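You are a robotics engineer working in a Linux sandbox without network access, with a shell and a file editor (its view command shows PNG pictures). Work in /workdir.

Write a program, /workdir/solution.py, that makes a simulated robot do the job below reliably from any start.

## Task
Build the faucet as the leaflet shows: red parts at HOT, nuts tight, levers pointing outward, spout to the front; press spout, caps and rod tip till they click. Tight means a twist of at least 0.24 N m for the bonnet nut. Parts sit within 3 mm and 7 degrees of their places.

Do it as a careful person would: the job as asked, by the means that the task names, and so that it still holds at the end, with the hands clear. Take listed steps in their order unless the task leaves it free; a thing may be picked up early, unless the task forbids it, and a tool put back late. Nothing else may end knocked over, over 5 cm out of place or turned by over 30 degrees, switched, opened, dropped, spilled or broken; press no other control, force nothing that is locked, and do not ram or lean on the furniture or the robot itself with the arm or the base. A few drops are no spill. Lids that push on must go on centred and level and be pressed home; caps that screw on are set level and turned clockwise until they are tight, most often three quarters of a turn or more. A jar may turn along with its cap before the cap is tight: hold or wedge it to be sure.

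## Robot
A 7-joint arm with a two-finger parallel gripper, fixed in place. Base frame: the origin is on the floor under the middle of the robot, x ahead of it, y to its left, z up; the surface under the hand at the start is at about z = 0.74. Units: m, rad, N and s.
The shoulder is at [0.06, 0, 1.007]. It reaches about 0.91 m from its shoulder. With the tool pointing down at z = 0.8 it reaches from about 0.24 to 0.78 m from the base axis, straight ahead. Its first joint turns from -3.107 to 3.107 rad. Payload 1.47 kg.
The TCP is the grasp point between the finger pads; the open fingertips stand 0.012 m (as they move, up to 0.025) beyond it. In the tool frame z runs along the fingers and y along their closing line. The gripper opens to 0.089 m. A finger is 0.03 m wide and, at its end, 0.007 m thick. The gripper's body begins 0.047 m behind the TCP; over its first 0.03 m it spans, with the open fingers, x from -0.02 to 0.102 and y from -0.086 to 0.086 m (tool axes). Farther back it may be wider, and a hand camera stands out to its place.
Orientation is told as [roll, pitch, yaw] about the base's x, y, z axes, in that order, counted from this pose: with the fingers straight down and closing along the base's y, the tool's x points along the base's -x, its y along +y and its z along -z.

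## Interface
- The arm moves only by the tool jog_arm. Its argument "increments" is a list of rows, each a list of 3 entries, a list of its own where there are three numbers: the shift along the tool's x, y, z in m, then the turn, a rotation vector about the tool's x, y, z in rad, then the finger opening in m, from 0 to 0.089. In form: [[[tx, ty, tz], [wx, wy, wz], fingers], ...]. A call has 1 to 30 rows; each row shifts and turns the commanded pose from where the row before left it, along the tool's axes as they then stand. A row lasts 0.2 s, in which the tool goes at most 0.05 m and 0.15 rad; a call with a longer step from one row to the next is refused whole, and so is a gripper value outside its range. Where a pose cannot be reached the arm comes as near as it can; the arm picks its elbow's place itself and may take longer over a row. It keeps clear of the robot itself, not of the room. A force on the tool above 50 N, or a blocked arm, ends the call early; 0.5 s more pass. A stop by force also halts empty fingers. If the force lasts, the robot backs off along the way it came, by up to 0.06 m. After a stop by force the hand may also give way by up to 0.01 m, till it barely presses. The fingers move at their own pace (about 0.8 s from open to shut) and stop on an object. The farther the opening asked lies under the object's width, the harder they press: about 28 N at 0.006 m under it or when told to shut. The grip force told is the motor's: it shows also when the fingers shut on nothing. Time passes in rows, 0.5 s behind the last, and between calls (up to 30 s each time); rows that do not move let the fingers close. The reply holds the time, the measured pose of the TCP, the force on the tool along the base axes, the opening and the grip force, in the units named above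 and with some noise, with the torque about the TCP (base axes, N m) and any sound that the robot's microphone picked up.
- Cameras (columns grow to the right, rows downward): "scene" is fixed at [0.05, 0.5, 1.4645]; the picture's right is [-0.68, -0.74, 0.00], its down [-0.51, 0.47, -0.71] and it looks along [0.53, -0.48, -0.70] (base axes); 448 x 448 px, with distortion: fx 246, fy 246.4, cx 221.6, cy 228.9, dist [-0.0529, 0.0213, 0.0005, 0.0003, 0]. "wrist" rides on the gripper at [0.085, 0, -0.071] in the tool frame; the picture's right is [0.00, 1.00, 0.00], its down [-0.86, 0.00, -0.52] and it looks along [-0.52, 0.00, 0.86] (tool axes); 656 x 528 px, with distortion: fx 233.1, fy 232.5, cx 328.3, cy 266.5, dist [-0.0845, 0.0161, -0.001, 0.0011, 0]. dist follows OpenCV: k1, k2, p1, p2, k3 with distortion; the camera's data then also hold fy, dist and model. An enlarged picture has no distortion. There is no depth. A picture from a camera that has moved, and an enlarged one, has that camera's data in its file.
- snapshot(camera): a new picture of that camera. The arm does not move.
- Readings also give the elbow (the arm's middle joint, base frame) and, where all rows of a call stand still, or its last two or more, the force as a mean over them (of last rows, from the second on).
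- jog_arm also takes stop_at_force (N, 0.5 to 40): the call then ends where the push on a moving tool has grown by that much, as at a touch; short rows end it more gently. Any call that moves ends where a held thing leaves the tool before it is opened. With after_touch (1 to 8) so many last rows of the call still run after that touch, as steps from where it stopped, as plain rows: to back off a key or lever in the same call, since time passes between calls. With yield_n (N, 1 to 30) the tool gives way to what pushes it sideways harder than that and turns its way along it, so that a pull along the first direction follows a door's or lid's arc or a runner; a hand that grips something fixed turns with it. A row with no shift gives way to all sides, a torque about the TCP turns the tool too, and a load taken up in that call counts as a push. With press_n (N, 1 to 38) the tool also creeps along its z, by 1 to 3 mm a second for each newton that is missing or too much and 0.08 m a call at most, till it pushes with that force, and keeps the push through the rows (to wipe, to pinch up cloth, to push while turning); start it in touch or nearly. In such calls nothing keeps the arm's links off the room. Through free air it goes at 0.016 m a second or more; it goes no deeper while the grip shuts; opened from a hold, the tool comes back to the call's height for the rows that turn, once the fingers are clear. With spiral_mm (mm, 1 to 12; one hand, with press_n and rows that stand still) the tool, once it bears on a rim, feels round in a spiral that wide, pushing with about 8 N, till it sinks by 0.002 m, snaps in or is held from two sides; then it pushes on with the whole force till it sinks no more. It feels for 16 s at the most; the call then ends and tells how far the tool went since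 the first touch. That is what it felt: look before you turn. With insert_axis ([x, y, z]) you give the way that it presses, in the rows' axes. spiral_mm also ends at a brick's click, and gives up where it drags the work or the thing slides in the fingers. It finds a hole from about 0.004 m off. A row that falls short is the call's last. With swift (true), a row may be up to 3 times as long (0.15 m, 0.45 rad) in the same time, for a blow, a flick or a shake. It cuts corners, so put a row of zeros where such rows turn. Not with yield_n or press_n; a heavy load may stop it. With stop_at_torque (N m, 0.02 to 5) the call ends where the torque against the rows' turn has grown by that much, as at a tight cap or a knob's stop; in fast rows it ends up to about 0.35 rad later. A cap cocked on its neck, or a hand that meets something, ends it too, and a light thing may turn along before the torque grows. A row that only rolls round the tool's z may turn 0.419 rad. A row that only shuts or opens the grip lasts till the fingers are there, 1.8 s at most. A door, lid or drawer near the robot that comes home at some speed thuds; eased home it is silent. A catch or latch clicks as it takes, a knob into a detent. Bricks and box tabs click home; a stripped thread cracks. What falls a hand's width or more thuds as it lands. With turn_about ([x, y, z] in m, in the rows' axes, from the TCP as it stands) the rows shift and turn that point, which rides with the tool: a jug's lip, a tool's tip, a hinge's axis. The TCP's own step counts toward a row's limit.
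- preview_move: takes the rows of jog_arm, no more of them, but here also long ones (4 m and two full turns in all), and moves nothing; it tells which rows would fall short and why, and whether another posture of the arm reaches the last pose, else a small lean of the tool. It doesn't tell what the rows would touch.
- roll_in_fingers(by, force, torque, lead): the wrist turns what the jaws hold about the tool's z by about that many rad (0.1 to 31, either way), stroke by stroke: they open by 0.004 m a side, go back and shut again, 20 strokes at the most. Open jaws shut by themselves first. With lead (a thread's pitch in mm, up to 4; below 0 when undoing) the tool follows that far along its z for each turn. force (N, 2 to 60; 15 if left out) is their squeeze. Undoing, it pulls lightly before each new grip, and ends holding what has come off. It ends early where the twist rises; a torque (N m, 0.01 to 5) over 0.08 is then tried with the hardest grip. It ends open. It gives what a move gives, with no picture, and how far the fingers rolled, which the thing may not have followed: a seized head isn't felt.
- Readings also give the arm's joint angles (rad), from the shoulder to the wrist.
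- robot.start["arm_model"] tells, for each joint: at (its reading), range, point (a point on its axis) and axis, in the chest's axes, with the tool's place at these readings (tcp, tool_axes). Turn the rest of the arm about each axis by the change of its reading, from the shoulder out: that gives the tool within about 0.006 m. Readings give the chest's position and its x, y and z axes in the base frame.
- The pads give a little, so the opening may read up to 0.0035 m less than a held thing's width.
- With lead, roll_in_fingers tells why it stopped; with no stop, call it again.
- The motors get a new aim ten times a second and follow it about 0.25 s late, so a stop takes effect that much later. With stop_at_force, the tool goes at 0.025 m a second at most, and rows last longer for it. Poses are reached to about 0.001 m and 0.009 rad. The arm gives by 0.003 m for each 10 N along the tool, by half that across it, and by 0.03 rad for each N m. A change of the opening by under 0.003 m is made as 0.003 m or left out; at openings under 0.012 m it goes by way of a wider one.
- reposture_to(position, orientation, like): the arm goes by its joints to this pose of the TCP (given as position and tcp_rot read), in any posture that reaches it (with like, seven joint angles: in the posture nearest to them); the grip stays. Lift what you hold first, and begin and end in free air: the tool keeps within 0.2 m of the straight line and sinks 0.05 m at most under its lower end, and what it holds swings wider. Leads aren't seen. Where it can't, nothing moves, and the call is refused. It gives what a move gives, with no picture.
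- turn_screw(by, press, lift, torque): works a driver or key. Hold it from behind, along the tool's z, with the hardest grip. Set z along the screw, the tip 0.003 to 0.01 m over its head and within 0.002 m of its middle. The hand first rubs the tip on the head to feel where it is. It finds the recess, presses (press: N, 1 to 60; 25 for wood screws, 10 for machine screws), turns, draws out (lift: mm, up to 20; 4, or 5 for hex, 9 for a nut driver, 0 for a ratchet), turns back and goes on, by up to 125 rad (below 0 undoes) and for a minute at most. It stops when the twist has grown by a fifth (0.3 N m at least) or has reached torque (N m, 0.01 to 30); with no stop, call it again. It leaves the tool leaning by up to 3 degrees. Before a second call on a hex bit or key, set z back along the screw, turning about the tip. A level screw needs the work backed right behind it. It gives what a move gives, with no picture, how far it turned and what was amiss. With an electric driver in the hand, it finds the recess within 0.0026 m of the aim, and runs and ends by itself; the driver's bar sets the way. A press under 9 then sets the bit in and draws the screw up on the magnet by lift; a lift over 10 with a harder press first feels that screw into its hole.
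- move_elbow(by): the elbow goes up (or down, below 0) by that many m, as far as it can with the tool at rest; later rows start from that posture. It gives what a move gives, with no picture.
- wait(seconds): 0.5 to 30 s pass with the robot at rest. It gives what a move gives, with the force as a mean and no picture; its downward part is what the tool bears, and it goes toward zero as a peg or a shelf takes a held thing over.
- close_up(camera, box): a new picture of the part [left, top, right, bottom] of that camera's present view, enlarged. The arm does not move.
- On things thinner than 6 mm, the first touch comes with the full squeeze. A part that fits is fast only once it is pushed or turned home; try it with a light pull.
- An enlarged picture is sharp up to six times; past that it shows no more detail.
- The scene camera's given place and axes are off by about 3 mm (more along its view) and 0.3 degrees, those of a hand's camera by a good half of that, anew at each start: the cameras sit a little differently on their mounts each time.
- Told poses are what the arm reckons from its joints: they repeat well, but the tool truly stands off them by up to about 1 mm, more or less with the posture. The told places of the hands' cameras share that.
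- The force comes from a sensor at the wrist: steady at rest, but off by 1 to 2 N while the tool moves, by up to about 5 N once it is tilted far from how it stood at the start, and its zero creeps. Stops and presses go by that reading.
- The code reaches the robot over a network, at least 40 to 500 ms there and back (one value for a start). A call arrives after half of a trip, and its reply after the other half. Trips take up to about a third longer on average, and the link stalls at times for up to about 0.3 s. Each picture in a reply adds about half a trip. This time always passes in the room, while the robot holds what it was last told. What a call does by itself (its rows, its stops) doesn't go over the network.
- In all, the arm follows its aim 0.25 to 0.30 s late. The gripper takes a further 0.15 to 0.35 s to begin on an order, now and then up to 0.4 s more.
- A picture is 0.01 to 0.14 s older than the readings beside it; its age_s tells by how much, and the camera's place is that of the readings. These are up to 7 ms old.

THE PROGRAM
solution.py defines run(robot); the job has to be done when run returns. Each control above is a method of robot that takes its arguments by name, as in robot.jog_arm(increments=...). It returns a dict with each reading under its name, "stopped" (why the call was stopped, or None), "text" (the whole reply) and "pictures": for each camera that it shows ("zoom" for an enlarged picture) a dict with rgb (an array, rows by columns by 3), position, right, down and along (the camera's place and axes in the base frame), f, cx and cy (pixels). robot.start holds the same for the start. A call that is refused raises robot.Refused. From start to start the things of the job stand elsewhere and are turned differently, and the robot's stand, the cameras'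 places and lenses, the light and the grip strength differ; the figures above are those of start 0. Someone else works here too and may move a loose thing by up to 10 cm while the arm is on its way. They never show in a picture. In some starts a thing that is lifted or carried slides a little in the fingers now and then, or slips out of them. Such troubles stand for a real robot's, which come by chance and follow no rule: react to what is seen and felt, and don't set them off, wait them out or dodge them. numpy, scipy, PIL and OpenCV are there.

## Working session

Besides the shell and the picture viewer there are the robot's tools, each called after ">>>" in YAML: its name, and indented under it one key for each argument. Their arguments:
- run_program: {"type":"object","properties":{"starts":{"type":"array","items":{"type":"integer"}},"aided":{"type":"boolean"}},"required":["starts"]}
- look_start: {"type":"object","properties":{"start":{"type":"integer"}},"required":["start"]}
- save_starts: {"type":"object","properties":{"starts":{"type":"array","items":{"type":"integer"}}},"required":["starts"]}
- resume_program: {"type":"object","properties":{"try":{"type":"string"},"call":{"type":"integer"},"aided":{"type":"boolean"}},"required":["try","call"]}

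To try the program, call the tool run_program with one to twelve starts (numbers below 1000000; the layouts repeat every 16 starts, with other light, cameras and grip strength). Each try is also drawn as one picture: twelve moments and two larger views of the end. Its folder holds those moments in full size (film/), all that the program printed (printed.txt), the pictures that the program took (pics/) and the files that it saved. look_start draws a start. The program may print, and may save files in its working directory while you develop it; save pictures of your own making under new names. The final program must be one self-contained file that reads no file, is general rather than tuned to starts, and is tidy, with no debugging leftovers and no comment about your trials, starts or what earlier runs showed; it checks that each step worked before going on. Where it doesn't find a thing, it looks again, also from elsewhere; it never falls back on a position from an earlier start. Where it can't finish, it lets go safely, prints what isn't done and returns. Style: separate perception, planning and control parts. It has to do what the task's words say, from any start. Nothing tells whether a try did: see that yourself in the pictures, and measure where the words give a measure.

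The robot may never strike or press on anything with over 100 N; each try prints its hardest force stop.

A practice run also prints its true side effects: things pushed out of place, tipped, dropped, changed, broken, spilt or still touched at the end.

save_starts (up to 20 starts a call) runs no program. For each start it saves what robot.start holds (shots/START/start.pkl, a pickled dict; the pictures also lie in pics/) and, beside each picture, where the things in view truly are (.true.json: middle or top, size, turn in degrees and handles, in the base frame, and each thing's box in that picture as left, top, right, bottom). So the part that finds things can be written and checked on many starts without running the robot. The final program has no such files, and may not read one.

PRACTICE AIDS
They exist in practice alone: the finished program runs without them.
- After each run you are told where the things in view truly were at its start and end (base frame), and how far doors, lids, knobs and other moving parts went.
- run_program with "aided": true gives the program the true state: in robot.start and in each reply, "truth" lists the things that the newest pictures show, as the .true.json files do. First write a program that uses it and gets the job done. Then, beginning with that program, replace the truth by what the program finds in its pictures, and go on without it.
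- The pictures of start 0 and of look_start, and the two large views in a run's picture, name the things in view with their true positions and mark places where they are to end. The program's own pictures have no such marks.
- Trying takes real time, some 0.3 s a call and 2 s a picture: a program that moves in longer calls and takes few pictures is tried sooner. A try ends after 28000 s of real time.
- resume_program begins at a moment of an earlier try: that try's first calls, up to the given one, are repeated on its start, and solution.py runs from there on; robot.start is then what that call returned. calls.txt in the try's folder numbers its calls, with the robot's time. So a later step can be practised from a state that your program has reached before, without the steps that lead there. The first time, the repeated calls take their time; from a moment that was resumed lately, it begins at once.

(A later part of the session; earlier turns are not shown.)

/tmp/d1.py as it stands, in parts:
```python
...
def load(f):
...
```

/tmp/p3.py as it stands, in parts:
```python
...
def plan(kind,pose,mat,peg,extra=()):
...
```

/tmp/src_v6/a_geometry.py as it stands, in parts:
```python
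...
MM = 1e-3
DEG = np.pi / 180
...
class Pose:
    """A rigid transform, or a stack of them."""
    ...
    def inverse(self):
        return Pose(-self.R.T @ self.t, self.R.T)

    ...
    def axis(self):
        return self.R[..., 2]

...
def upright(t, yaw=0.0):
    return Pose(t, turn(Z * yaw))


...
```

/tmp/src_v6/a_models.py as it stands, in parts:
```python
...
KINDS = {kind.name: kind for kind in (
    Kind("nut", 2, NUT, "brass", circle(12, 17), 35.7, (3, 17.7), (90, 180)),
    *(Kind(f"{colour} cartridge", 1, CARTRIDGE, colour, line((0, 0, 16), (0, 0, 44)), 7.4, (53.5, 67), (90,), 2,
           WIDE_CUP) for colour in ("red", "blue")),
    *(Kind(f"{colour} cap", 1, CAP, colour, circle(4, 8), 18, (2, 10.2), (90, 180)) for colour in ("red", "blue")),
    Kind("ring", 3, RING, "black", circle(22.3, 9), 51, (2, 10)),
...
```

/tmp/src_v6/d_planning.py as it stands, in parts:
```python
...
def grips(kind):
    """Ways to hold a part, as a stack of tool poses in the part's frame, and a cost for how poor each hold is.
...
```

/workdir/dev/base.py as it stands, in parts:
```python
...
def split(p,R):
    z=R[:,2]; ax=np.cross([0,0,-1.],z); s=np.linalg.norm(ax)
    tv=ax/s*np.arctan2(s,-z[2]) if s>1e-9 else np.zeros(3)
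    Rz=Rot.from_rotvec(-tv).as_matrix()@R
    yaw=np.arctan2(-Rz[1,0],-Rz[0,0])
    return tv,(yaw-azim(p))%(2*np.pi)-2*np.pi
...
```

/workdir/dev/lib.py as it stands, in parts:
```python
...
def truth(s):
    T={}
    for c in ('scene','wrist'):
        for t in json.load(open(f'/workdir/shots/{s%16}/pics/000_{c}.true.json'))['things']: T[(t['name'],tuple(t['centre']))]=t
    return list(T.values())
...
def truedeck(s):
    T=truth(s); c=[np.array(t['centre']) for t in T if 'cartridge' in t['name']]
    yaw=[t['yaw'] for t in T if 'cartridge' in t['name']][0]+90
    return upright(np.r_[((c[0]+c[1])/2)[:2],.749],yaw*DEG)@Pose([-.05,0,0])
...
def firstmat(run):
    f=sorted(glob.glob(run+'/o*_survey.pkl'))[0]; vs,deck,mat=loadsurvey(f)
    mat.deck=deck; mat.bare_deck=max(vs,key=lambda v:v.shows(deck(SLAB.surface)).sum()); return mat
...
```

```bash
cd /workdir; grep -n -A200 "STEP bell (left)" runs/035_start33/log.txt | cut -c1-210 | grep -v "^.*spot \[" | head -90; echo; grep -n -A60 "STEP tip" runs/035_start35/log.txt | cut -c1-200 | head -50
```

```text
153:[485|1205] STEP bell (left) real 2955s
154-[489|1214]   locate bell s=0.66 at [ 48.6 491.9 749.4] moved [ 0.6 -0.  -0.2] tilt 0.1 yaw -2 err [ 0.5 -0.1  0.9] tilt 0 yaw 65.0
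155-[489|1214]   plan cost 0.01 grip-lean 0 lean 0 roll -0.06 at [ 0.   0.  29.3] open 59 (6.3s)
156-[491|1219]   take bell s=0.66 d(tool)=[ 0.4 -0.5 -0. ] err [0.1 0.3 0.9] tilt 0 yaw 65.0
157-[494|1225]     grip 44.4 of 45.0 F [ 0.  -0.3  0.1] 26.6N
158-[497|1228]     heard thud F [-0.6, 0.1, -0.5]
159-[498|1230]     heard thud, thud F [-0.7, 0.3, -0.6]
160-[498|1231] TROUBLE test drop at [0.098 0.488 0.902] in ['run', 'place', 'insert', 'carry', '_go1']
161-[504|1240]   on_post bell s=0.32 off [ 2.2  9.1 -2.5] tilt 17 err [-351.5  366.    30.6] tilt 18 yaw -142.0
163-[520|1297]   locate spout s=0.65 at [597.4 131.1 751.3] moved [-4.8 -4.1 -1.3] tilt 4.6 yaw -135 err [ 1.6  1.5 -1.3] tilt 5 yaw -45.0
164-[524|1305]   locate bell s=0.36 at [247.9 178.2 762.8] moved [ 11.2 -12.4  -0.3] tilt 90.2 yaw -160 err [-452.6   62.4   -5.3] tilt 18 yaw -142.0
165-[528|1317]   locate bell s=0.33 at [578.8  28.3 771.1] moved [27.5  4.5  8.6] tilt 67.6 yaw -140 err [-129.   -94.1   11.6] tilt 18 yaw -142.0
166-[532|1342]   locate bell s=0.38 at [370.   86.5 763. ] moved [-31.5  16.9  -0.9] tilt 92.2 yaw -46 err [-338.9  -66.4   -5.9] tilt 18 yaw -142.0
167-[536|1357]   locate bell s=0.74 at [688.  140.4 747.5] moved [ 1.8 -2.2 -1.2] tilt 17.7 yaw -4 err [-0.1 -1.4  0.9] tilt 18 yaw -142.0
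168-[541|1388]     unwound [ 0.96 -0.02  0.1   1.69  0.    1.48 -0.  ]
169-[543|1391]   locate bell s=0.32 at [223.4 328.2 782.2] moved [-22.4  25.7  -0.2] tilt 121.2 yaw 134 err [-455.9  204.8    2.6] tilt 18 yaw -142.0
170-[547|1405]   locate bell s=0.32 at [232.8 321.8 783.9] moved [-1.3  6.9  1.3] tilt 121.9 yaw 134 err [-446.7  198.2    4. ] tilt 18 yaw -142.0
171-[551|1418]   locate bell s=0.30 at [602.8  53.6 771.1] moved [28.   8.5  8.4] tilt 67.3 yaw -141 err [-104.7  -68.5   11.7] tilt 18 yaw -142.0
173-[567|1479]   locate bell s=0.41 at [358.2  82.9 773.8] moved [ 22.8 -24.   -1.3] tilt 122.9 yaw -136 err [-348.1  -40.7   -6.4] tilt 18 yaw -142.0
174-[571|1490]   locate bell s=0.36 at [204.  258.8 761.5] moved [ 15.7 -26.4   0.6] tilt 85.0 yaw -44 err [-504.9  105.9   -4.5] tilt 18 yaw -142.0
175-[575|1503]   locate bell s=0.38 at [ 51.6 399.7 762.7] moved [26.  12.1  2.3] tilt 83.1 yaw 142 err [-625.6  278.5   -2.6] tilt 18 yaw -142.0
176-[579|1519]   locate bell s=0.23 at [503.1 -87.7 763.8] moved [  8.6 -34.    1.5] tilt 91.2 yaw 45 err [-205.8 -208.7   -4.7] tilt 18 yaw -142.0
177-[583|1531]   locate bell s=0.39 at [ 94.8 380.1 760.4] moved [ 16.5 -13.5   7.2] tilt 64.3 yaw 155 err [-612.5  228.8    2.2] tilt 18 yaw -142.0
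178-[587|1545]   locate bell s=0.42 at [179.5 281.6 762. ] moved [-5.1 11.7  0.9] tilt 88.3 yaw -44 err [-529.4  128.6   -5.4] tilt 18 yaw -142.0
180-[603|1588]   locate bell s=0.35 at [-140.5  580.   771.6] moved [11.2 -2.9 -0.7] tilt 114.4 yaw -45 err [-180.  -480.5  739.3] tilt 180 yaw -26.0
181-[607|1600]   locate bell s=0.35 at [-142.4  576.8  772.7] moved [20.7  9.6 -1.3] tilt 119.0 yaw -44 err [-181.3 -483.1  738.8] tilt 180 yaw -26.0
182-[611|1611]   locate bell s=0.35 at [-159.   596.2  772.8] moved [13.8 -4.3 -0. ] tilt 115.7 yaw -44 err [-198.4 -464.1  740. ] tilt 180 yaw -26.0
183-[615|1627]   locate bell s=0.31 at [455.8 -20.1 762.1] moved [ 9.6  9.3 -8. ] tilt 108.4 yaw -30 err [-252.3 -172.1  -13. ] tilt 18 yaw -142.0
184-[619|1640]   locate bell s=0.36 at [257.3 209.3 763.2] moved [ 24.3 -31.3   4.7] tilt 78.8 yaw -51 err [-451.4   56.8   -0.4] tilt 18 yaw -142.0
185-[623|1656]   locate bell s=0.33 at [-112.6  542.5  780. ] moved [  1.4 -26.5  10.2] tilt 107.6 yaw -59 err [-820.8  390.3    5.2] tilt 18 yaw -142.0
187-[639|1704]   locate bell s=0.33 at [269.7 196.1 762.2] moved [ 9.1 13.4  2.9] tilt 80.6 yaw 133 err [-439.3   43.7   -2.1] tilt 18 yaw -142.0
188-[642|1714]     stopped: stopped in row 6: the arm was blocked (arm near the robot's body); the commanded pose is now the measured one
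189-[642|1715] TROUBLE the arm fell short (stopped in row 6: the arm was blocked (arm near the robot's body); the commanded pose is now the measured one) at [-0.279  0.601  0.874] in ['approach', '_go1', 'go', 
190-[643|1715]     stopped: stopped in row 4: the arm was blocked (arm near the robot's body); the commanded pose is now the measured one
191-[645|1720]     unwound [ 1.39 -0.02  0.2   1.68  0.    1.48 -0.01]
192-[647|1723]   locate bell s=0.43 at [-291.9  660.7  763. ] moved [-5.5 31.7  0.1] tilt 90.0 yaw 43 err [-301.9 -402.   740. ] tilt 180 yaw -26.0
193-[651|1734]   locate bell s=0.35 at [-180.5  618.8  772.4] moved [ 17.7 -10.2  -0.3] tilt 115.4 yaw -42 err [-219.9 -441.6  739.7] tilt 180 yaw -26.0
194-[654|1741]     stopped: stopped in row 5: the force on the tool passed its limit at 64 N (the readings are from after the stop); the commanded pose is now the measured one
195-[654|1743] TROUBLE the arm fell short (stopped in row 5: the force on the tool passed its limit at 64 N (the readings are from after the stop); the commanded pose is now the measured one) at [-0.261  0.626 
196-[655|1743]     stopped: stopped in row 8: the force on the tool passed its limit at 100 N (the readings are from after the stop); the commanded pose is now the measured one
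197-[657|1752]     unwound [ 1.31 -0.02  0.28  1.68  0.    1.48 -0.01]
198-[659|1756]   locate bell s=0.36 at [-218.   649.3  773.2] moved [11.6 22.3 -1.4] tilt 121.2 yaw -46 err [-256.6 -410.2  738.5] tilt 180 yaw -26.0
199-[663|1772]   locate bell s=0.41 at [259.6 144.1 764.3] moved [  0.7 -18.1   2.5] tilt 90.2 yaw -168 err [-438.3   29.    -3.8] tilt 18 yaw -142.0
200-[666|1783]     stopped: stopped in row 9: the arm was blocked (arm near the robot's body); the commanded pose is now the measured one
201-[666|1786] TROUBLE the arm fell short (stopped in row 9: the arm was blocked (arm near the robot's body); the commanded pose is now the measured one) at [-0.206  0.64   0.875] in ['approach', '_go1', 'go', 
202-[667|1786]     stopped: stopped in row 3: the arm was blocked (arm near the robot's body); the commanded pose is now the measured one
203-[669|1790]     unwound [ 1.53 -0.02  0.07  1.69  0.    1.48  0.  ]
204-[671|1794]   locate bell s=0.35 at [-188.2  626.7  771.1] moved [ -7.4 -25.   -1.6] tilt 115.6 yaw -45 err [-227.5 -433.7  738.4] tilt 180 yaw -26.0
206-[687|1839]   locate bell s=0.38 at [241.4 184.2 761.9] moved [  5.8 -15.6  -1.2] tilt 90.3 yaw -158 err [-459.8   68.1   -6.2] tilt 18 yaw -142.0
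207-[691|1850]   locate bell s=0.39 at [204.6 258.3 761.4] moved [ 15.9 -26.7   0.5] tilt 84.9 yaw -44 err [-504.3  105.5   -4.6] tilt 18 yaw -142.0
208-[695|1866]   locate bell s=0.31 at [473.1 -98.2 775.4] moved [  5.3 -50.8  -2.7] tilt 136.5 yaw 117 err [-208.8 -224.5   -8.9] tilt 18 yaw -142.0
209-[699|1876]   locate bell s=0.27 at [559.   17.8 756.7] moved [15.5 -9.9 -6.3] tilt 69.8 yaw -138 err [-148.9 -104.2   -3.5] tilt 18 yaw -142.0
210-[703|1894]   locate bell s=0.45 at [ 36.3 411.3 761.3] moved [46.4 -7.6  3.6] tilt 79.8 yaw 135 err [-641.1  289.9   -2.8] tilt 18 yaw -142.0
211-[707|1911]   locate bell s=0.70 at [687.7 141.4 748. ] moved [-0.3  1.   0.5] tilt 17.8 yaw -1 err [-0.4 -0.4  1.4] tilt 18 yaw -142.0
212-[707|1911]   plan cost 0.17 grip-lean 0 lean 18 roll -0.05 at [ 0.   0.  29.3] open 59 (0.1s)
213-[709|1933]   take bell s=0.70 d(tool)=[ 0.1  0.3 -0.1] err [-0.2 -0.7  1.4] tilt 18 yaw -142.0
214-[712|1940]     grip 44.1 of 45.0 F [0.  0.1 0.2] 27.7N
215-[716|1948]   in_hand bell s=0.79 d(tool)=[-0.  -0.2  0.5] r=[-0.   0.3  0.4] err [-366.6  331.   120.2] tilt 18 yaw -142.0
216-[717|1948]   insert cartridge s=0.56 d(tool)=[-0.5 -0.9  0. ] 
217-[721|1958]     touch [-0.1  0.3  2. ] F [0.3 0.  1. ]
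218-[725|1962]   check bell s=0.76 d(tool)=[-0.4 -0.9  0.2] r=[-0.3  0.   0.6] err [-352.4  362.5   34.2] tilt 18 yaw -142.0
219-[725|1962] STEP bell (right) real 4343s
220-[729|1969]   locate bell s=0.41 at [ 46.  413.6 761.6] moved [-21.8 -29.3  -3.7] tilt 90.2 yaw -45 err [-662.9  260.7   -6.4] tilt 18 yaw -142.0
221-[729|1969] TROUBLE the bell is not where it was at [0.071 0.445 0.874] in ['run', '_fit2', 'run', 'place', 'take_for']
223-[747|2033]   locate spout s=0.64 at [597.4 131.1 751.6] moved [-3.9 -4.8 -1. ] tilt 4.6 yaw -135 err [ 1.6  1.5 -1.1] tilt 5 yaw -45.0
224-[751|2042]   locate bell s=0.37 at [251.  290.8 779.2] moved [ 6.3 -9.8 -0.4] tilt 113.1 yaw 135 err [-427.3  168.4    2.3] tilt 18 yaw -142.0
225-[755|2057]   locate bell s=0.32 at [610.8  61.  769.6] moved [23.5  4.3  6.9] tilt 67.1 yaw -130 err [-96.8 -61.3  10.4] tilt 18 yaw -142.0
226-[759|2084]   locate bell s=0.37 at [305.8 239.  780. ] moved [ 17.5 -16.2  -0.6] tilt 116.0 yaw 134 err [-372.9  116.3    2.2] tilt 18 yaw -142.0
227-[763|2103]   locate bell s=0.33 at [590.4  41.1 769.9] moved [27.2  3.8  6.5] tilt 67.9 yaw -130 err [-117.3  -81.1   10.4] tilt 18 yaw -142.0
228-[767|2125]   locate bell s=0.43 at [379.1  79.6 762.3] moved [ 9.4 41.4  0.2] tilt 87.6 yaw 132 err [-298.   -41.5   -4.8] tilt 18 yaw -142.0
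230-[783|2170]   locate bell s=0.38 at [ 60.3 391.2 761.5] moved [34.3  2.6  0.9] tilt 83.6 yaw 139 err [-616.9  270.    -4. ] tilt 18 yaw -142.0
231-[786|2185]     unwound [ 1.14 -0.03  0.42  1.69  0.02  1.47 -0.01]
232-[790|2192]   locate bell s=0.39 at [188.  273.9 761.5] moved [ 13.8 -29.6   1.4] tilt 85.8 yaw -43 err [-520.9  121.1   -4.9] tilt 18 yaw -142.0
233-[794|2205]   locate bell s=0.35 at [241.6 223.3 758.8] moved [ 20.9 -31.3  -0.3] tilt 80.3 yaw -44 err [-467.1   70.6   -5.4] tilt 18 yaw -142.0
234-[798|2215]   locate bell s=0.40 at [180.  280.7 761.6] moved [-6.1 10.7  0.7] tilt 87.8 yaw -44 err [-528.9  127.8   -5.5] tilt 18 yaw -142.0
235-[802|2228]   locate bell s=0.34 at [223.3 240.7 759.7] moved [ 14.5 -26.2  -0. ] tilt 81.7 yaw -46 err [-485.5   88.    -5.1] tilt 18 yaw -142.0
236-[806|2242]   locate bell s=0.41 at [361.2  98.4 761.5] moved [-9.3 -2.5 -1.1] tilt 88.9 yaw -45 err [-347.7  -54.5   -6.1] tilt 18 yaw -142.0
238-[822|2284]   locate bell s=0.36 at [-149.7  582.6  772.4] moved [25.  13.4 -2.2] tilt 121.1 yaw -44 err [-188.3 -477.   737.8] tilt 180 yaw -26.0
239-[826|2294]   locate bell s=0.29 at [-122.   520.8  752.9] moved [  8. -40.  -7.] tilt 82.0 yaw -98 err [-169.3 -525.2  733.1] tilt 180 yaw -26.0
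240-[830|2305]   locate bell s=0.34 at [-183.4  621.6  771.9] moved [-4.5 19.4 -1.2] tilt 116.8 yaw -44 err [-222.6 -438.6  738.8] tilt 180 yaw -26.0
241-[834|2319]   locate bell s=0.37 at [252.4 173.  763. ] moved [ 10.9 -11.9   1.3] tilt 90.2 yaw -161 err [-447.6   57.4   -5. ] tilt 18 yaw -142.0
242-[838|2335]   locate bell s=0.34 at [-143.5  582.   772.4] moved [13.7 -0.1 -0.5] tilt 115.8 yaw -43 err [-182.8 -478.3  739.6] tilt 180 yaw -26.0
243-[842|2345]   locate bell s=0.24 at [-181.4  555.9  760.7] moved [  2.1 -41.5   8. ] tilt 62.9 yaw -37 err [-193.7 -474.6  747.9] tilt 180 yaw -26.0
245-[858|2391]   locate bell s=0.38 at [250.9 124.8 763.3] moved [  9.9 -12.4   0.3] tilt 90.2 yaw -171 err [-445.6   10.    -4.7] tilt 18 yaw -142.0
246-[862|2404]   locate bell s=0.34 at [-203.7  641.2  771.3] moved [ 1.2 11.9 -1.8] tilt 116.8 yaw -45 err [-242.9 -419.1  738.1] tilt 180 yaw -26.0
247-[866|2418]   locate bell s=0.45 at [-324.   613.3  762.6] moved [-40.8 -18.9  -0.3] tilt 89.8 yaw 30 err [-337.4 -451.9  739.7] tilt 180 yaw -26.0
248-[869|2424]     stopped: stopped in row 10: the force on the tool passed its limit at 61 N (the readings are from after the stop); the commanded pose is now the measured one
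249-[869|2427] TROUBLE the arm fell short (stopped in row 10: the force on the tool passed its limit at 61 N (the readings are from after the stop); the commanded pose is now the measured one) at [-0.35   0.558
250-[870|2427]     stopped: stopped in row 1: the arm was blocked (arm near the robot's body); the commanded pose is now the measured one
251-[872|2432]     unwound [ 1.26 -0.02  0.33  1.68  0.01  1.48 -0.  ]

208:[700|1809] STEP tip (guide) real 4404s
209-[704|1817]   locate tip s=0.83 at [460.3 319.5 749.1] moved [0.  0.1 0.8] tilt 0.5 yaw 6 err [0.4 0.5 0.1] tilt 0 yaw 135.0
210-[704|1817]   plan cost 0.02 grip-lean 0 lean 0 roll -0.04 at [ 0.  0. 27.] open 30 (0.9s)
211-[706|1822]   take tip s=0.82 d(tool)=[ 0.1 -0.2 -0. ] err [0.4 0.7 0.1] tilt 0 yaw 135.0
212-[712|1830]     grip 15.6 of 16.0 F [-0.1 -0.1  0.1] 27.8N
213-[715|1834]     heard thud F [0.6, -0.3, -0.7]
214-[716|1837] TROUBLE test drop at [0.46  0.32  0.904] in ['run', 'place', 'insert', 'carry', '_go1']
215-[722|1848]   on_post tip s=0.35 off [-0.6 -1.1 28.3] tilt 16 err [ 19.5 160.3 134.2] tilt 180 yaw -151.0
216-[734|1866] spot [('tip', 1.0, [-91, -103]), ('spout', 0.61, [-113, -340])] missing []
217-[738|1906]   locate spout s=0.69 at [704.1  96.3 750.2] moved [-4.1 -5.6 -1.5] tilt 4.7 yaw -135 err [ 3.3  1.6 -2.5] tilt 5 yaw -45.0
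218-[742|1914]   locate tip s=0.53 at [528.  256.2 766.8] moved [-0.2  0.3  0.1] tilt 179.4 yaw -43 err [1.  1.2 1.8] tilt 180 yaw -151.0
219-[746|1926]   locate tip s=0.73 at [527.5 255.  764.5] moved [-0.6 -1.2 -2.3] tilt 179.7 yaw -109 err [ 0.4 -0.  -0.5] tilt 180 yaw -151.0
220-[746|1926]   no plan (0.0s)
221-[746|1926]   no plan (0.1s)
222-[746|1926]   plan cost 5.26 grip-lean 124 lean 56 roll 0.04 at [-5.2  0.  16.3] open 30 (0.4s)
223-[748|1949]   take tip s=0.66 d(tool)=[-0.1 -0.3 -0.1] err [ 0.1  0.1 -0.5] tilt 180 yaw -151.0
224-[752|1956]     grip 16.0 of 16.0 F [-0.1 -0.1  0.1] 28.2N
225-[754|1962] TROUBLE the arm fell short (out of reach) at [0.564 0.164 0.909] in ['carry', '_go1', 'go', 'travel', 'move']
226-[757|1966] TROUBLE the robot refused a move (it found no way there; nothing moved) at [0.519 0.15  1.056] in ['_go1', 'go', 'f', 'unwind', 'command']
227-[759|1967]   in_hand tip s=0.56 d(tool)=[ 0.7  0.2 -0.6] r=[-0.   0.2 -0.5] err [ 0.5 -0.7  0.3] tilt 122 yaw -161.0
228-[760|1967]     heard thud F [0.3, -0.6, -0.2]
229-[760|1967]     stopped: stopped in row 12: the held thing left the tool; the commanded pose is now the measured one
230-[760|1972] TROUBLE the part left the fingers at [0.58  0.139 0.929] in ['move', 'follow', 'command', '_note2', 'note']
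231-[761|1972]     heard thud, thud F [0.4, -0.3, -0.4]
232-[763|1983]     unwound [-0.01 -0.03  0.27  1.69  0.01  1.48 -0.  ]
233-[767|1993]   on_post tip s=0.34 off [ 5.9 -2.8 21.8] tilt 32 err [ 53.2 728.9 875.8] tilt 0 yaw 102.0
234-[779|2011] spot [('tip', 0.62, [-182, -341]), ('spout', 0.59, [-113, -340])] missing []
235-[783|2050]   locate spout s=0.65 at [703.8  96.1 749.6] moved [-4.2 -5.5 -2. ] tilt 4.5 yaw -134 err [ 3.2  1.4 -3. ] tilt 5 yaw -45.0
236-[787|2059]   locate tip s=0.15 at [638.7  25.7 756.8] moved [11.5 -2.9  0.2] tilt 90.6 yaw 38 err [147.6 330.4 748.7] tilt 0 yaw 102.0
237-[791|2067]   locate tip s=0.25 at [ 638.  -121.3  746.6] moved [-5.4 -6.  -0.6] tilt 87.9 yaw 43 err [147.6 184.  738.9] tilt 0 yaw 102.0
238-[795|2078]   locate tip s=0.28 at [424.9 431.3 761.9] moved [ 4.9 -3.5 -7.7] tilt 26.8 yaw -9 err [-73.2 745.3 761.1] tilt 0 yaw 102.0
239-[799|2089]   locate tip s=0.16 at [689.1  29.5 756.3] moved [ 15.7 -23.2   2.3] tilt 69.6 yaw 33 err [187.4 345.3 751.1] tilt 0 yaw 102.0
240-[803|2098]   locate tip s=0.29 at [411.1 209.2 756.5] moved [  9.5 -15.2  -2.9] tilt 86.6 yaw -44 err [-90.5 514.6 749. ] tilt 0 yaw 102.0
241-[807|2114]   locate tip s=0.28 at [399.2 210.5 754.2] moved [-4.1 -6.8 -0.3] tilt 74.9 yaw 128 err [-90.9 516.6 748.3] tilt 0 yaw 102.0
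242-[819|2138] spot [('tip', 0.58, [-273, -397])] missing []
243-[823|2158]   locate tip s=0.24 at [605.  -93.2 748.1] moved [  4.1 -17.3   0.4] tilt 90.9 yaw -143 err [114.7 212.2 740. ] tilt 0 yaw 102.0
244-[827|2169]   locate tip s=0.33 at [543.5 451.4 775. ] moved [9.5 2.1 0.6] tilt 73.4 yaw -45 err [ 42.1 757.  769.2] tilt 0 yaw 102.0
245-[831|2178]   locate tip s=0.35 at [631.2 337.9 778.5] moved [-4.7 13.2  1.3] tilt 97.0 yaw -41 err [140.2 655.  769.5] tilt 0 yaw 102.0
246-[835|2192]   locate tip s=0.46 at [344.4 267.  755.2] moved [ 19.1 -19.8  -0.4] tilt 81.4 yaw 118 err [-145.6  572.8  748.4] tilt 0 yaw 102.0
247-[839|2206]   locate tip s=0.43 at [345.4 266.2 757. ] moved [ 0.8 -1.2  0.7] tilt 89.5 yaw 123 err [-144.9  571.6  749.1] tilt 0 yaw 102.0
248-[839|2206] TROUBLE the tip is not where it was at [0.367 0.26  0.854] in ['run', '_fit2', 'run', 'place', 'take_for']
249-[853|2231] spot [('tip', 0.62, [-150, -355]), ('spout', 0.58, [-113, -340])] missing []
250-[857|2270]   locate spout s=0.69 at [704.2  96.5 749.9] moved [-4.2 -5.2 -1.9] tilt 4.7 yaw -135 err [ 3.3  1.8 -2.9] tilt 5 yaw -45.0
251-[861|2279]   locate tip s=0.11 at [653.   32.3 757.4] moved [-15.6   3.6   1.2] tilt 86.6 yaw 37 err [152.2 349.7 749.8] tilt 0 yaw 102.0
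252-[865|2289]   locate tip s=0.08 at [619.4  16.3 756.8] moved [1.8 2.3 0.4] tilt 88.4 yaw -127 err [129.8 322.5 749. ] tilt 0 yaw 102.0
253-[869|2299]   locate tip s=0.26 at [468.1 421.1 768.5] moved [-2.9 -2.4 -0.2] tilt 4.0 yaw 6 err [-27.4 731.8 768.5] tilt 0 yaw 102.0
254-[873|2309]   locate tip s=0.36 at [367.6 243.  754.3] moved [-11.1   7.7  -3.5] tilt 75.2 yaw 84 err [-122.8  548.6  748.4] tilt 0 yaw 102.0
255-[877|2324]   locate tip s=0.47 at [344.3 266.8 755.4] moved [ 18.4 -19.   -3.4] tilt 82.5 yaw 122 err [-145.8  572.5  748.4] tilt 0 yaw 102.0
256-[881|2337]   locate tip s=0.39 at [345.2 265.9 756. ] moved [ 0.9 -1.   0.4] tilt 84.4 yaw 166 err [-144.9  571.5  748.8] tilt 0 yaw 102.0
257-[881|2337] TROUBLE the tip is not where it was at [0.348 0.279 0.854] in ['run', '_fit2', 'run', 'place', 'take_for']
```

View /workdir/runs/035_start33/film.png

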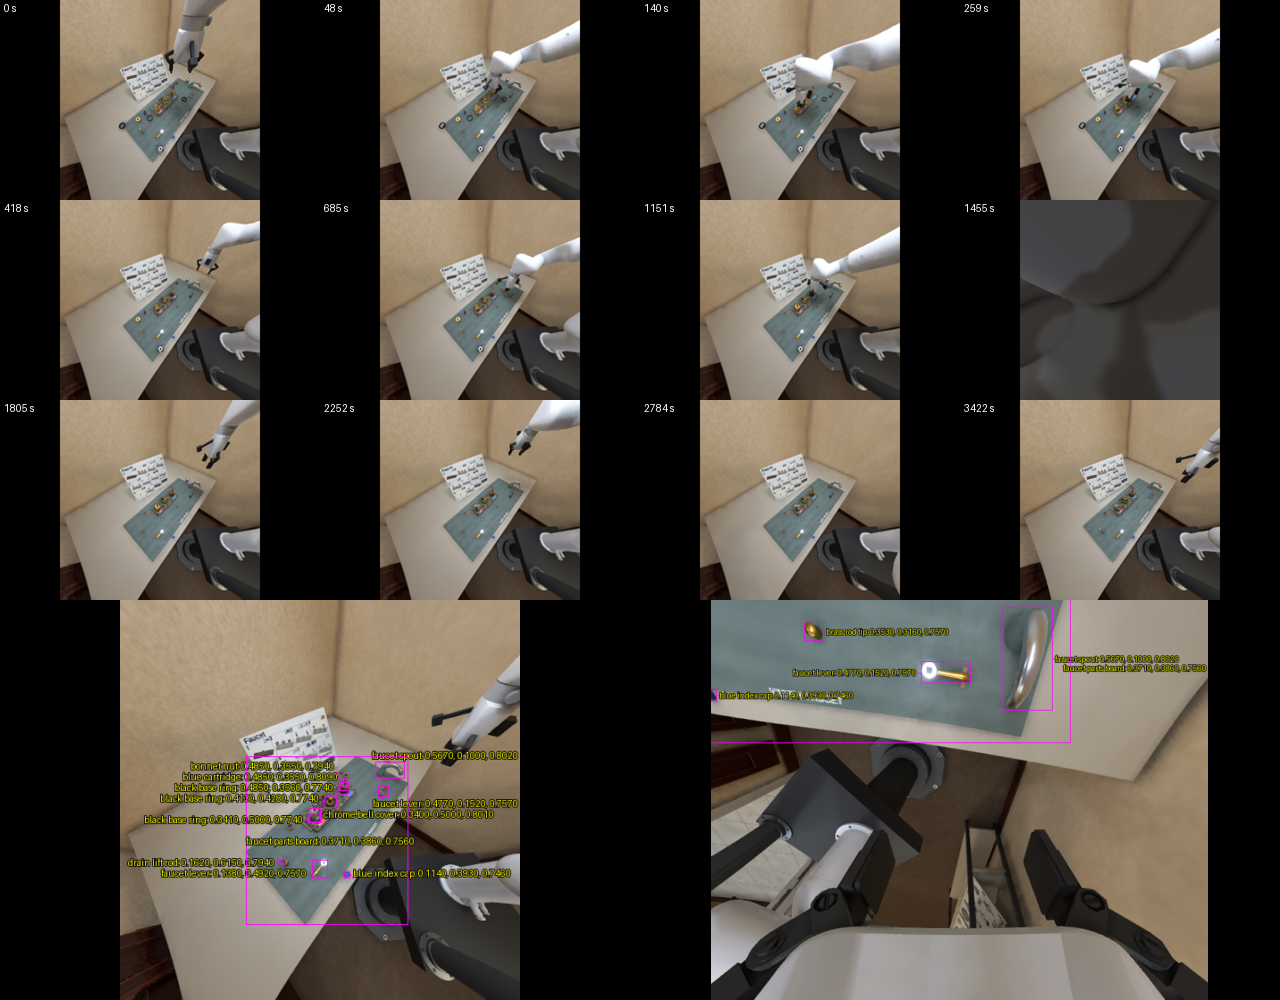

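```bash
cd /workdir; cat > /tmp/t1.py <<'EOF'
exec(open('/workdir/dev/lib.py').read())
for s in range(16):
    d=truedeck(s); 
    T=truth(s)
    print(s,(d.t/MM).round(),round(d.yaw/DEG),'robot in deck',(d.inverse()([0,0,.749])[:2]/MM).round(), sorted({t['name'] for t in T if not any(k in t['name'] for k in ('ring','cartridge','nut','bell','lever','cap','rod','spout','handle'))}))
EOF
python3 /tmp/t1.py
```

```text
0 [545.  10. 749.] 0 robot in deck [-545.  -10.] []
1 [414. 428. 749.] 45 robot in deck [-595.  -10.] []
2 [484. 428. 749.] 45 robot in deck [-645.   40.] []
3 [519. 393. 749.] 45 robot in deck [-645.   89.] []
4 [378. 393. 749.] 45 robot in deck [-545.  -10.] []
5 [484. 428. 749.] 45 robot in deck [-645.   40.] []
6 [449. 393. 749.] 45 robot in deck [-595.   40.] []
7 [484. 357. 749.] 45 robot in deck [-595.   90.] []
8 [378. 393. 749.] 45 robot in deck [-545.  -10.] []
9 [449. 392. 749.] 45 robot in deck [-595.   40.] []
10 [484. 287. 749.] 45 robot in deck [-545.  140.] []
11 [520. 392. 749.] 45 robot in deck [-645.   91.] []
12 [449. 463. 749.] 45 robot in deck [-645.  -10.] []
13 [545.  10. 749.] 0 robot in deck [-545.  -10.] []
14 [495. -90. 749.] 0 robot in deck [-495.   90.] []
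15 [555. 357. 749.] 45 robot in deck [-645.  140.] []
```

```bash
cd /workdir; sed -n 750,762p runs/035_start35/calls.txt | cut -c1-300; ls runs/035_start35 | grep -v "^o" ; python3 - <<'EOF'
import pickle
d=pickle.load(open('/workdir/shots/3/start.pkl','rb'))
for j in d['arm_model']['joints']: print(j)
print({k:v for k,v in d['arm_model'].items() if k!='joints'})
EOF
```

```text
750 1951.5 s jog_arm
751 1953.9 s jog_arm
752 1955.7 s jog_arm
753 1957.3 s jog_arm
754 1962.2 s jog_arm
755 1963.7 s jog_arm
756 1965.8 s jog_arm
757 1967.2 s jog_arm
758 1967.4 s close_up
759 1972.4 s jog_arm
760 1974.2 s jog_arm
761 1977.0 s jog_arm
762 1983.1 s reposture_to
calls.txt
film
film.png
log.txt
pics
printed.txt
solution.pyTraceback (most recent call last):
  File "<stdin>", line 3, in <module>
KeyError: 'joints'
```

```bash
cd /workdir; grep -n -A70 "STEP spout" runs/035_start34/log.txt | cut -c1-190 | head -60; echo; grep -n -A50 "STEP red cart" runs/035_start40/log.txt | cut -c1-190 | grep -v "spot \[" | head -45
```

```text
197:[664|1428] STEP spout (stub) real 3718s
198-[668|1435]   locate spout s=0.69 at [668.5 131.6 750.5] moved [-0.1 -0.   0.2] tilt 4.7 yaw -135 err [ 2.2  2.3 -2.3] tilt 5 yaw -45.0
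199-[668|1435]   plan cost 0.10 grip-lean 0 lean 5 roll 0.57 at [ 0.   0.  59.7] open 43 (3.1s)
200-[670|1441]   take spout s=0.70 d(tool)=[ 0.2 -0.3  0. ] err [ 2.2  2.6 -2.3] tilt 5 yaw -45.0
201-[674|1451]     grip 29.1 of 28.8 F [0.8 0.5 1. ] 27.5N
202-[678|1458] TROUBLE test drop at [0.552 0.281 0.988] in ['run', 'place', 'insert', 'carry', '_go1']
203-[684|1468]   on_post spout s=0.35 off [-5.9 -3.3 -1.4] tilt 9 err [-141.   322.8   67.3] tilt 98 yaw 142.0
204-[696|1496] spot [('spout', 0.55, [-128, -297])] missing []
205-[700|1534]   locate spout s=0.74 at [660.4 160.9 771. ] moved [-0.6  4.3  0.9] tilt 97.7 yaw -94 err [ 2.2  2.7 -1. ] tilt 98 yaw 142.0
206-[704|1540]   locate spout s=0.71 at [660.4 160.9 771.3] moved [-0.  -0.   0.2] tilt 97.7 yaw -93 err [ 2.2  2.7 -0.7] tilt 98 yaw 142.0
207-[704|1540]   no plan (0.1s)
208-[708|1546]   locate peg s=0.77 at [667.8 130.6 748.6] moved [-0.7 -1.  -0.4] tilt 0.2 yaw 5 
209-[708|1546]   no plan (0.0s)
210-[708|1546]   no plan (0.0s)
211-[708|1546]   no plan (0.0s)
212-[712|1559]     touch [  6.4 -25.6  -0.1] F [-0.2  0.   0.1]
213-[713|1561]     SHOVED
214-[717|1567]   locate spout s=0.72 at [660.4 163.3 770.9] moved [ 1.8 -1.8  0.1] tilt 97.7 yaw -91 err [ 1.9  2.6 -0.7] tilt 98 yaw 141.0
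215-[717|1567]   no plan (0.0s)
216-[721|1573]   locate peg s=0.79 at [667.8 130.8 749.1] moved [0.1 0.2 0.5] tilt 0.1 yaw 0 
217-[721|1573]   no plan (0.0s)
218-[721|1573]   no plan (0.0s)
219-[721|1573]   no plan (0.0s)
220-[725|1586]     touch [  6.7 -24.2   0.3] F [ 0.   0.1 -0.5]
221-[726|1587]     SHOVED
222-[730|1594]   locate spout s=0.70 at [659.1 171.4 770.7] moved [ 2.5 -0.6 -0.2] tilt 97.8 yaw -86 err [ 1.6  3.8 -0.7] tilt 98 yaw 144.0
223-[730|1594]   no plan (0.1s)
224-[734|1600]   locate peg s=0.79 at [667.5 130.6 748.4] moved [-0.3 -0.2 -0.8] tilt 0.1 yaw 5 
225-[734|1600]   no plan (0.0s)
226-[734|1600]   no plan (0.1s)
227-[734|1600]   no plan (0.0s)
228-[741|1615]     touch [  6.6 -24.2   0.6] F [0. 0. 0.]
229-[742|1616]     SHOVED
230-[746|1622]   locate spout s=0.72 at [658.5 176.5 771.2] moved [ 2.5 -1.8  0.1] tilt 97.9 yaw -82 err [ 2.1  3.8 -0.1] tilt 98 yaw 145.0
231-[746|1622]   no plan (0.0s)
232-[750|1628]   locate peg s=0.79 at [667.6 130.8 748.9] moved [0.1 0.2 0.5] tilt 0.2 yaw 2 
233-[750|1628]   no plan (0.0s)
234-[750|1628]   no plan (0.0s)
235-[750|1628]   no plan (0.0s)
236-[754|1641]     touch [  5.6 -23.1   0.6] F [ 0.2 -0.9  0.7]
237-[755|1642]     SHOVED
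238-[759|1649]   locate spout s=0.66 at [659.  180.9 771.1] moved [ 5.9 -4.3 -3.7] tilt 94.1 yaw -88 err [ 1.2  3.3 -0.3] tilt 94 yaw -127.0
239-[759|1649]   no plan (0.0s)
240-[763|1666]   locate peg s=0.72 at [667.3 130.8 748.4] moved [-0.2 -0.  -0.5] tilt 0.3 yaw 2 
241-[763|1666]   no plan (0.0s)
242-[763|1666]   no plan (0.1s)
243-[763|1666]   no plan (0.0s)
244-[770|1682]     touch [  3.6 -13.8  -0.2] F [0.  0.1 0. ]
245-[771|1683]     SHOVED
246-[775|1690]   locate spout s=0.67 at [651.7 204.2 772. ] moved [8.8 0.2 0.9] tilt 94.3 yaw -73 err [0.7 4.6 0.5] tilt 94 yaw -112.0
247-[775|1690]   no plan (0.0s)
248-[779|1706]   locate peg s=0.75 at [667.6 130.9 748.9] moved [0.2 0.1 0.6] tilt 0.1 yaw -1 
249-[779|1706]   no plan (0.1s)
250-[779|1706]   no plan (0.2s)
251-[779|1706]   no plan (0.0s)
252-[785|1726]     SHOVED
253-[785|1726] TROUBLE the spout does not come to lie well at [0.626 0.177 0.838] in ['run', '_fit2', 'run', 'place', 'take_for']
254-[799|1743] spot [('spout', 0.59, [-94, -285])] missing []
255-[803|1781]   locate spout s=0.68 at [640.7 217.6 771. ] moved [-2.9 -1.5 -0.7] tilt 94.1 yaw -62 err [-0.4  4.3 -0.3] tilt 94 yaw -101.0
256-[807|1787]   locate spout s=0.68 at [640.7 217.7 771. ] moved [ 0.   0.1 -0.1] tilt 94.3 yaw -61 err [-0.4  4.4 -0.3] tilt 94 yaw -101.0

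32:[116|222] STEP red cartridge (left) real 669s
33-[120|229]   locate red cartridge s=0.72 at [555.  286.6 748.5] moved [ 0.3 -0.2 -0.4] tilt 0.1 yaw 135 err [-0.  -0.4  0. ] tilt 0 yaw -45.0
34-[120|229]   plan cost 0.06 grip-lean 0 lean 0 roll 0.26 at [ 0.   0.  78.2] open 21 (13.3s)
35-[122|236]   take cartridge s=0.70 d(tool)=[ 0.2 -0.1  0. ] err [ 0.1 -0.2  0. ] tilt 0 yaw -45.0
36-[125|241]     grip 7.5 of 7.4 F [ 0.7 -0.4  0.3] 27.8N
37-[129|250]   in_hand cartridge s=0.61 d(tool)=[ 0.1 -0.1 -0.4] r=[ 0.2 -0.1  0. ] err [-0.1  0.5 -0.2] tilt 0 yaw -45.0
38-[130|250]   insert valve s=0.79 d(tool)=[-0.1 -0.2  0. ] 
39-[134|257]     touch [0.5 0.  2.2] F [-0.   0.1  0.8]
40-[138|261]   check cartridge s=0.72 d(tool)=[ 0.2  0.3 -0.1] r=[-0.   0.  -0.3] err [-0.6 -0.1  0.5] tilt 0 yaw -45.0
41-[138|261] STEP blue cartridge (right) real 736s
42-[142|268]   locate blue cartridge s=0.72 at [271.8 569.5 749.2] moved [0.  0.2 0.3] tilt 0.0 yaw 135 err [-0.2  0.5  0.7] tilt 0 yaw -45.0
43-[142|268]   plan cost 0.05 grip-lean 0 lean 0 roll -0.44 at [ 0.   0.  78.2] open 21 (14.5s)
44-[144|277]   take cartridge s=0.74 d(tool)=[0.4 0.2 0. ] err [0.2 0.6 0.7] tilt 0 yaw -45.0
45-[147|283]     grip 7.5 of 7.4 F [0.1 0.1 0.2] 28.0N
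46-[151|291] TROUBLE test drop at [0.374 0.39  0.945] in ['run', 'place', 'insert', 'carry', '_go1']
47-[157|301]   on_post blue cartridge s=0.29 off [  0.2 -10.3  -3.5] tilt 10 err [141.7 -50.   35.4] tilt 123 yaw -78.0
49-[173|361]   locate spout s=0.67 at [562.2  96.3 749.4] moved [-2.4 -2.6 -1. ] tilt 2.5 yaw -135 err [ 2.7  2.9 -2.8] tilt 2 yaw -45.0
50-[177|369]   locate blue cartridge s=0.47 at [337.  388.8 790.1] moved [-0.  -0.5 -0.5] tilt 123.1 yaw -59 err [-0.4 -0.7  0.2] tilt 123 yaw -78.0
51-[181|394]   locate blue cartridge s=0.47 at [337.  389.1 790. ] moved [ 0.1  0.3 -0.1] tilt 123.2 yaw -59 err [-0.3 -0.4  0.1] tilt 123 yaw -78.0
52-[181|394]   no plan (0.0s)
53-[185|420]   locate wide cup s=0.67 at [554.9 286.6 748.9] moved [-0.1  0.  -0.1] tilt 0.1 yaw -0 
54-[185|420]   no plan (0.0s)
55-[185|420]   plan cost 4.21 grip-lean 124 lean 1 roll -0.49 at [ 59.1   0.  -13.2] open 21 (0.4s)
56-[187|434]   take cartridge s=0.45 d(tool)=[-0.7 -0.1  0. ] err [-0.9 -0.6  0.1] tilt 123 yaw -78.0
57-[190|442]     grip 9.9 of 7.4 F [ 0.5 -0.2 -0.1] 28.1N
58-[190|442] TROUBLE the fingers missed the blue cartridge at [0.285 0.359 0.776] in ['_fit2', 'run', 'place', 'take_for', 'take']
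60-[208|501]   locate spout s=0.68 at [562.   96.4 749.6] moved [-2.4 -1.7 -0.7] tilt 2.5 yaw -135 err [ 2.5  3.1 -2.5] tilt 2 yaw -45.0
61-[212|509]   locate blue cartridge s=0.48 at [336.7 389.2 789.8] moved [-0.6 -0.3 -1. ] tilt 123.4 yaw -63 err [-0.4 -0.4 -0.3] tilt 123 yaw -79.0
62-[216|533]   locate blue cartridge s=0.45 at [336.7 389.3 790.1] moved [0.  0.1 0.2] tilt 123.6 yaw -61 err [-0.4 -0.3 -0.1] tilt 123 yaw -79.0
63-[216|533]   no plan (0.0s)
64-[220|561]   locate wide cup s=0.67 at [555.2 287.1 749.3] moved [0.2 0.5 0.5] tilt 0.1 yaw -1 
65-[220|561]   no plan (0.0s)
66-[220|561]   plan cost 5.20 grip-lean 124 lean 1 roll -0.45 at [ 59.1   0.  -13.2] open 21 (0.5s)
67-[222|576]   take cartridge s=0.44 d(tool)=[-0.1 -0.   0. ] err [-0.5 -0.3 -0.1] tilt 123 yaw -79.0
68-[225|583]     grip 10.5 of 7.4 F [ 0.  -0.4  0.4] 28.5N
69-[225|583] TROUBLE the fingers missed the blue cartridge at [0.286 0.359 0.776] in ['_fit2', 'run', 'place', 'take_for', 'take']
71-[243|642]   locate spout s=0.69 at [562.3  96.  749.8] moved [-2.2 -2.2 -0.8] tilt 2.6 yaw -135 err [ 2.6  2.7 -2.5] tilt 2 yaw -45.0
72-[247|650]   locate blue cartridge s=0.47 at [336.8 389.5 790. ] moved [-0.3 -0.8 -0.9] tilt 123.3 yaw -64 err [-0.5  0.1 -0.1] tilt 123 yaw -80.0
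73-[251|677]   locate blue cartridge s=0.47 at [336.9 389.1 790.6] moved [ 0.2 -0.2  0.3] tilt 123.8 yaw -60 err [-0.3 -0.2  0.3] tilt 123 yaw -80.0
74-[251|677]   no plan (0.0s)
75-[255|704]   locate wide cup s=0.69 at [555.2 286.8 749. ] moved [ 0.  -0.3 -0.3] tilt 0.1 yaw -2 
76-[255|704]   no plan (0.0s)
77-[255|704]   plan cost 6.20 grip-lean 124 lean 0 roll -0.48 at [ 59.1   0.  -13.2] open 21 (0.2s)
78-[257|717]   take cartridge s=0.45 d(tool)=[-0.2 -0.3 -0. ] err [-0.6  0.   0.3] tilt 123 yaw -80.0
79-[263|727]     grip 10.5 of 7.4 F [0.2 0.2 0.2] 28.1N
```

```bash
cd /workdir; cat > /tmp/p4.py <<'EOF'
exec(open('/tmp/p3.py').read().split("if __name__")[0])
run='/workdir/runs/035_start34'
mat=firstmat(run); K=KINDS['spout']
st,c=grips(K); print(len(c))
lean=np.round(np.arccos(np.clip(-st.axis[:,2],-1,1))/DEG); spin=np.round(np.arctan2(st.R[:,1,1],st.R[:,0,1])/DEG)
for l in np.unique(lean): print(l,[(int(s),int(((lean==l)&(spin==s)).sum())) for s in np.unique(spin)])
fs=[f for f in sorted(glob.glob(run+'/o*_locate.pkl')) if pickle.load(open(f,'rb'))['kind']=='spout']
ps=[Pose(*pickle.load(open(f,'rb'))['pose']) for f in fs]
ps=[p for p in ps if p.tilt>1]
peg=upright([.6677,.1307,mat.deck.t[2]])
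for p in ps[::6]:
    print((mat.deck.inverse()(p.t)/MM).round(),round(p.tilt/DEG),(mat.deck.R.T@p.axis).round(2),(mat.deck.R.T@p.R[:,0]).round(2),plan(K,p,mat,peg))
EOF
python3 /tmp/p4.py; ls runs/035_start34/*locate_spout.jpg | sed -n '4p;12p;30p'
```

```text
289
0.0 [(-90, 10), (0, 0), (90, 10), (180, 0)]
8.0 [(-90, 10), (0, 0), (90, 15), (180, 0)]
16.0 [(-90, 8), (0, 0), (90, 8), (180, 0)]
24.0 [(-90, 8), (0, 0), (90, 8), (180, 0)]
33.0 [(-90, 6), (0, 0), (90, 6), (180, 0)]
45.0 [(-90, 14), (0, 1), (90, 14), (180, 1)]
56.0 [(-90, 7), (0, 4), (90, 7), (180, 4)]
68.0 [(-90, 5), (0, 2), (90, 5), (180, 2)]
79.0 [(-90, 8), (0, 4), (90, 8), (180, 4)]
90.0 [(-90, 10), (0, 10), (90, 10), (180, 10)]
101.0 [(-90, 16), (0, 6), (90, 13), (180, 6)]
112.0 [(-90, 6), (0, 0), (90, 3), (180, 0)]
124.0 [(-90, 4), (0, 0), (90, 2), (180, 0)]
135.0 [(-90, 4), (0, 0), (90, 4), (180, 0)]
146.0 [(-90, 2), (0, 1), (90, 2), (180, 1)]
[ -64. -313.   22.] 98 [-0.59  0.79 -0.13] [-0.81 -0.59  0.08] ['NONE shove=True 3s']
[ -40. -277.   23.] 94 [-0.91  0.4  -0.08] [-0.4  -0.92 -0.07] ['NONE shove=True 4s']
[ -84. -219.   22.] 95 [-0.95 -0.3  -0.08] [ 0.31 -0.95 -0.05] ['NONE shove=True 4s']
[ -84. -219.   22.] 95 [-0.95 -0.29 -0.08] [ 0.29 -0.95 -0.06] ['NONE shove=True 4s']
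[ -88. -213.   22.] 94 [-0.95 -0.3  -0.07] [ 0.3  -0.95 -0.06] ['NONE shove=True 4s']
[ -82. -230.   22.] 95 [-0.98 -0.16 -0.09] [ 0.17 -0.98 -0.04] ['NONE shove=True 4s']
[ -86. -208.   22.] 94 [-0.96 -0.26 -0.07] [ 0.26 -0.96 -0.06] ['NONE shove=True 4s']
runs/035_start34/o044_locate_spout.jpg
runs/035_start34/o118_locate_spout.jpg
runs/035_start34/o154_locate_spout.jpg
```

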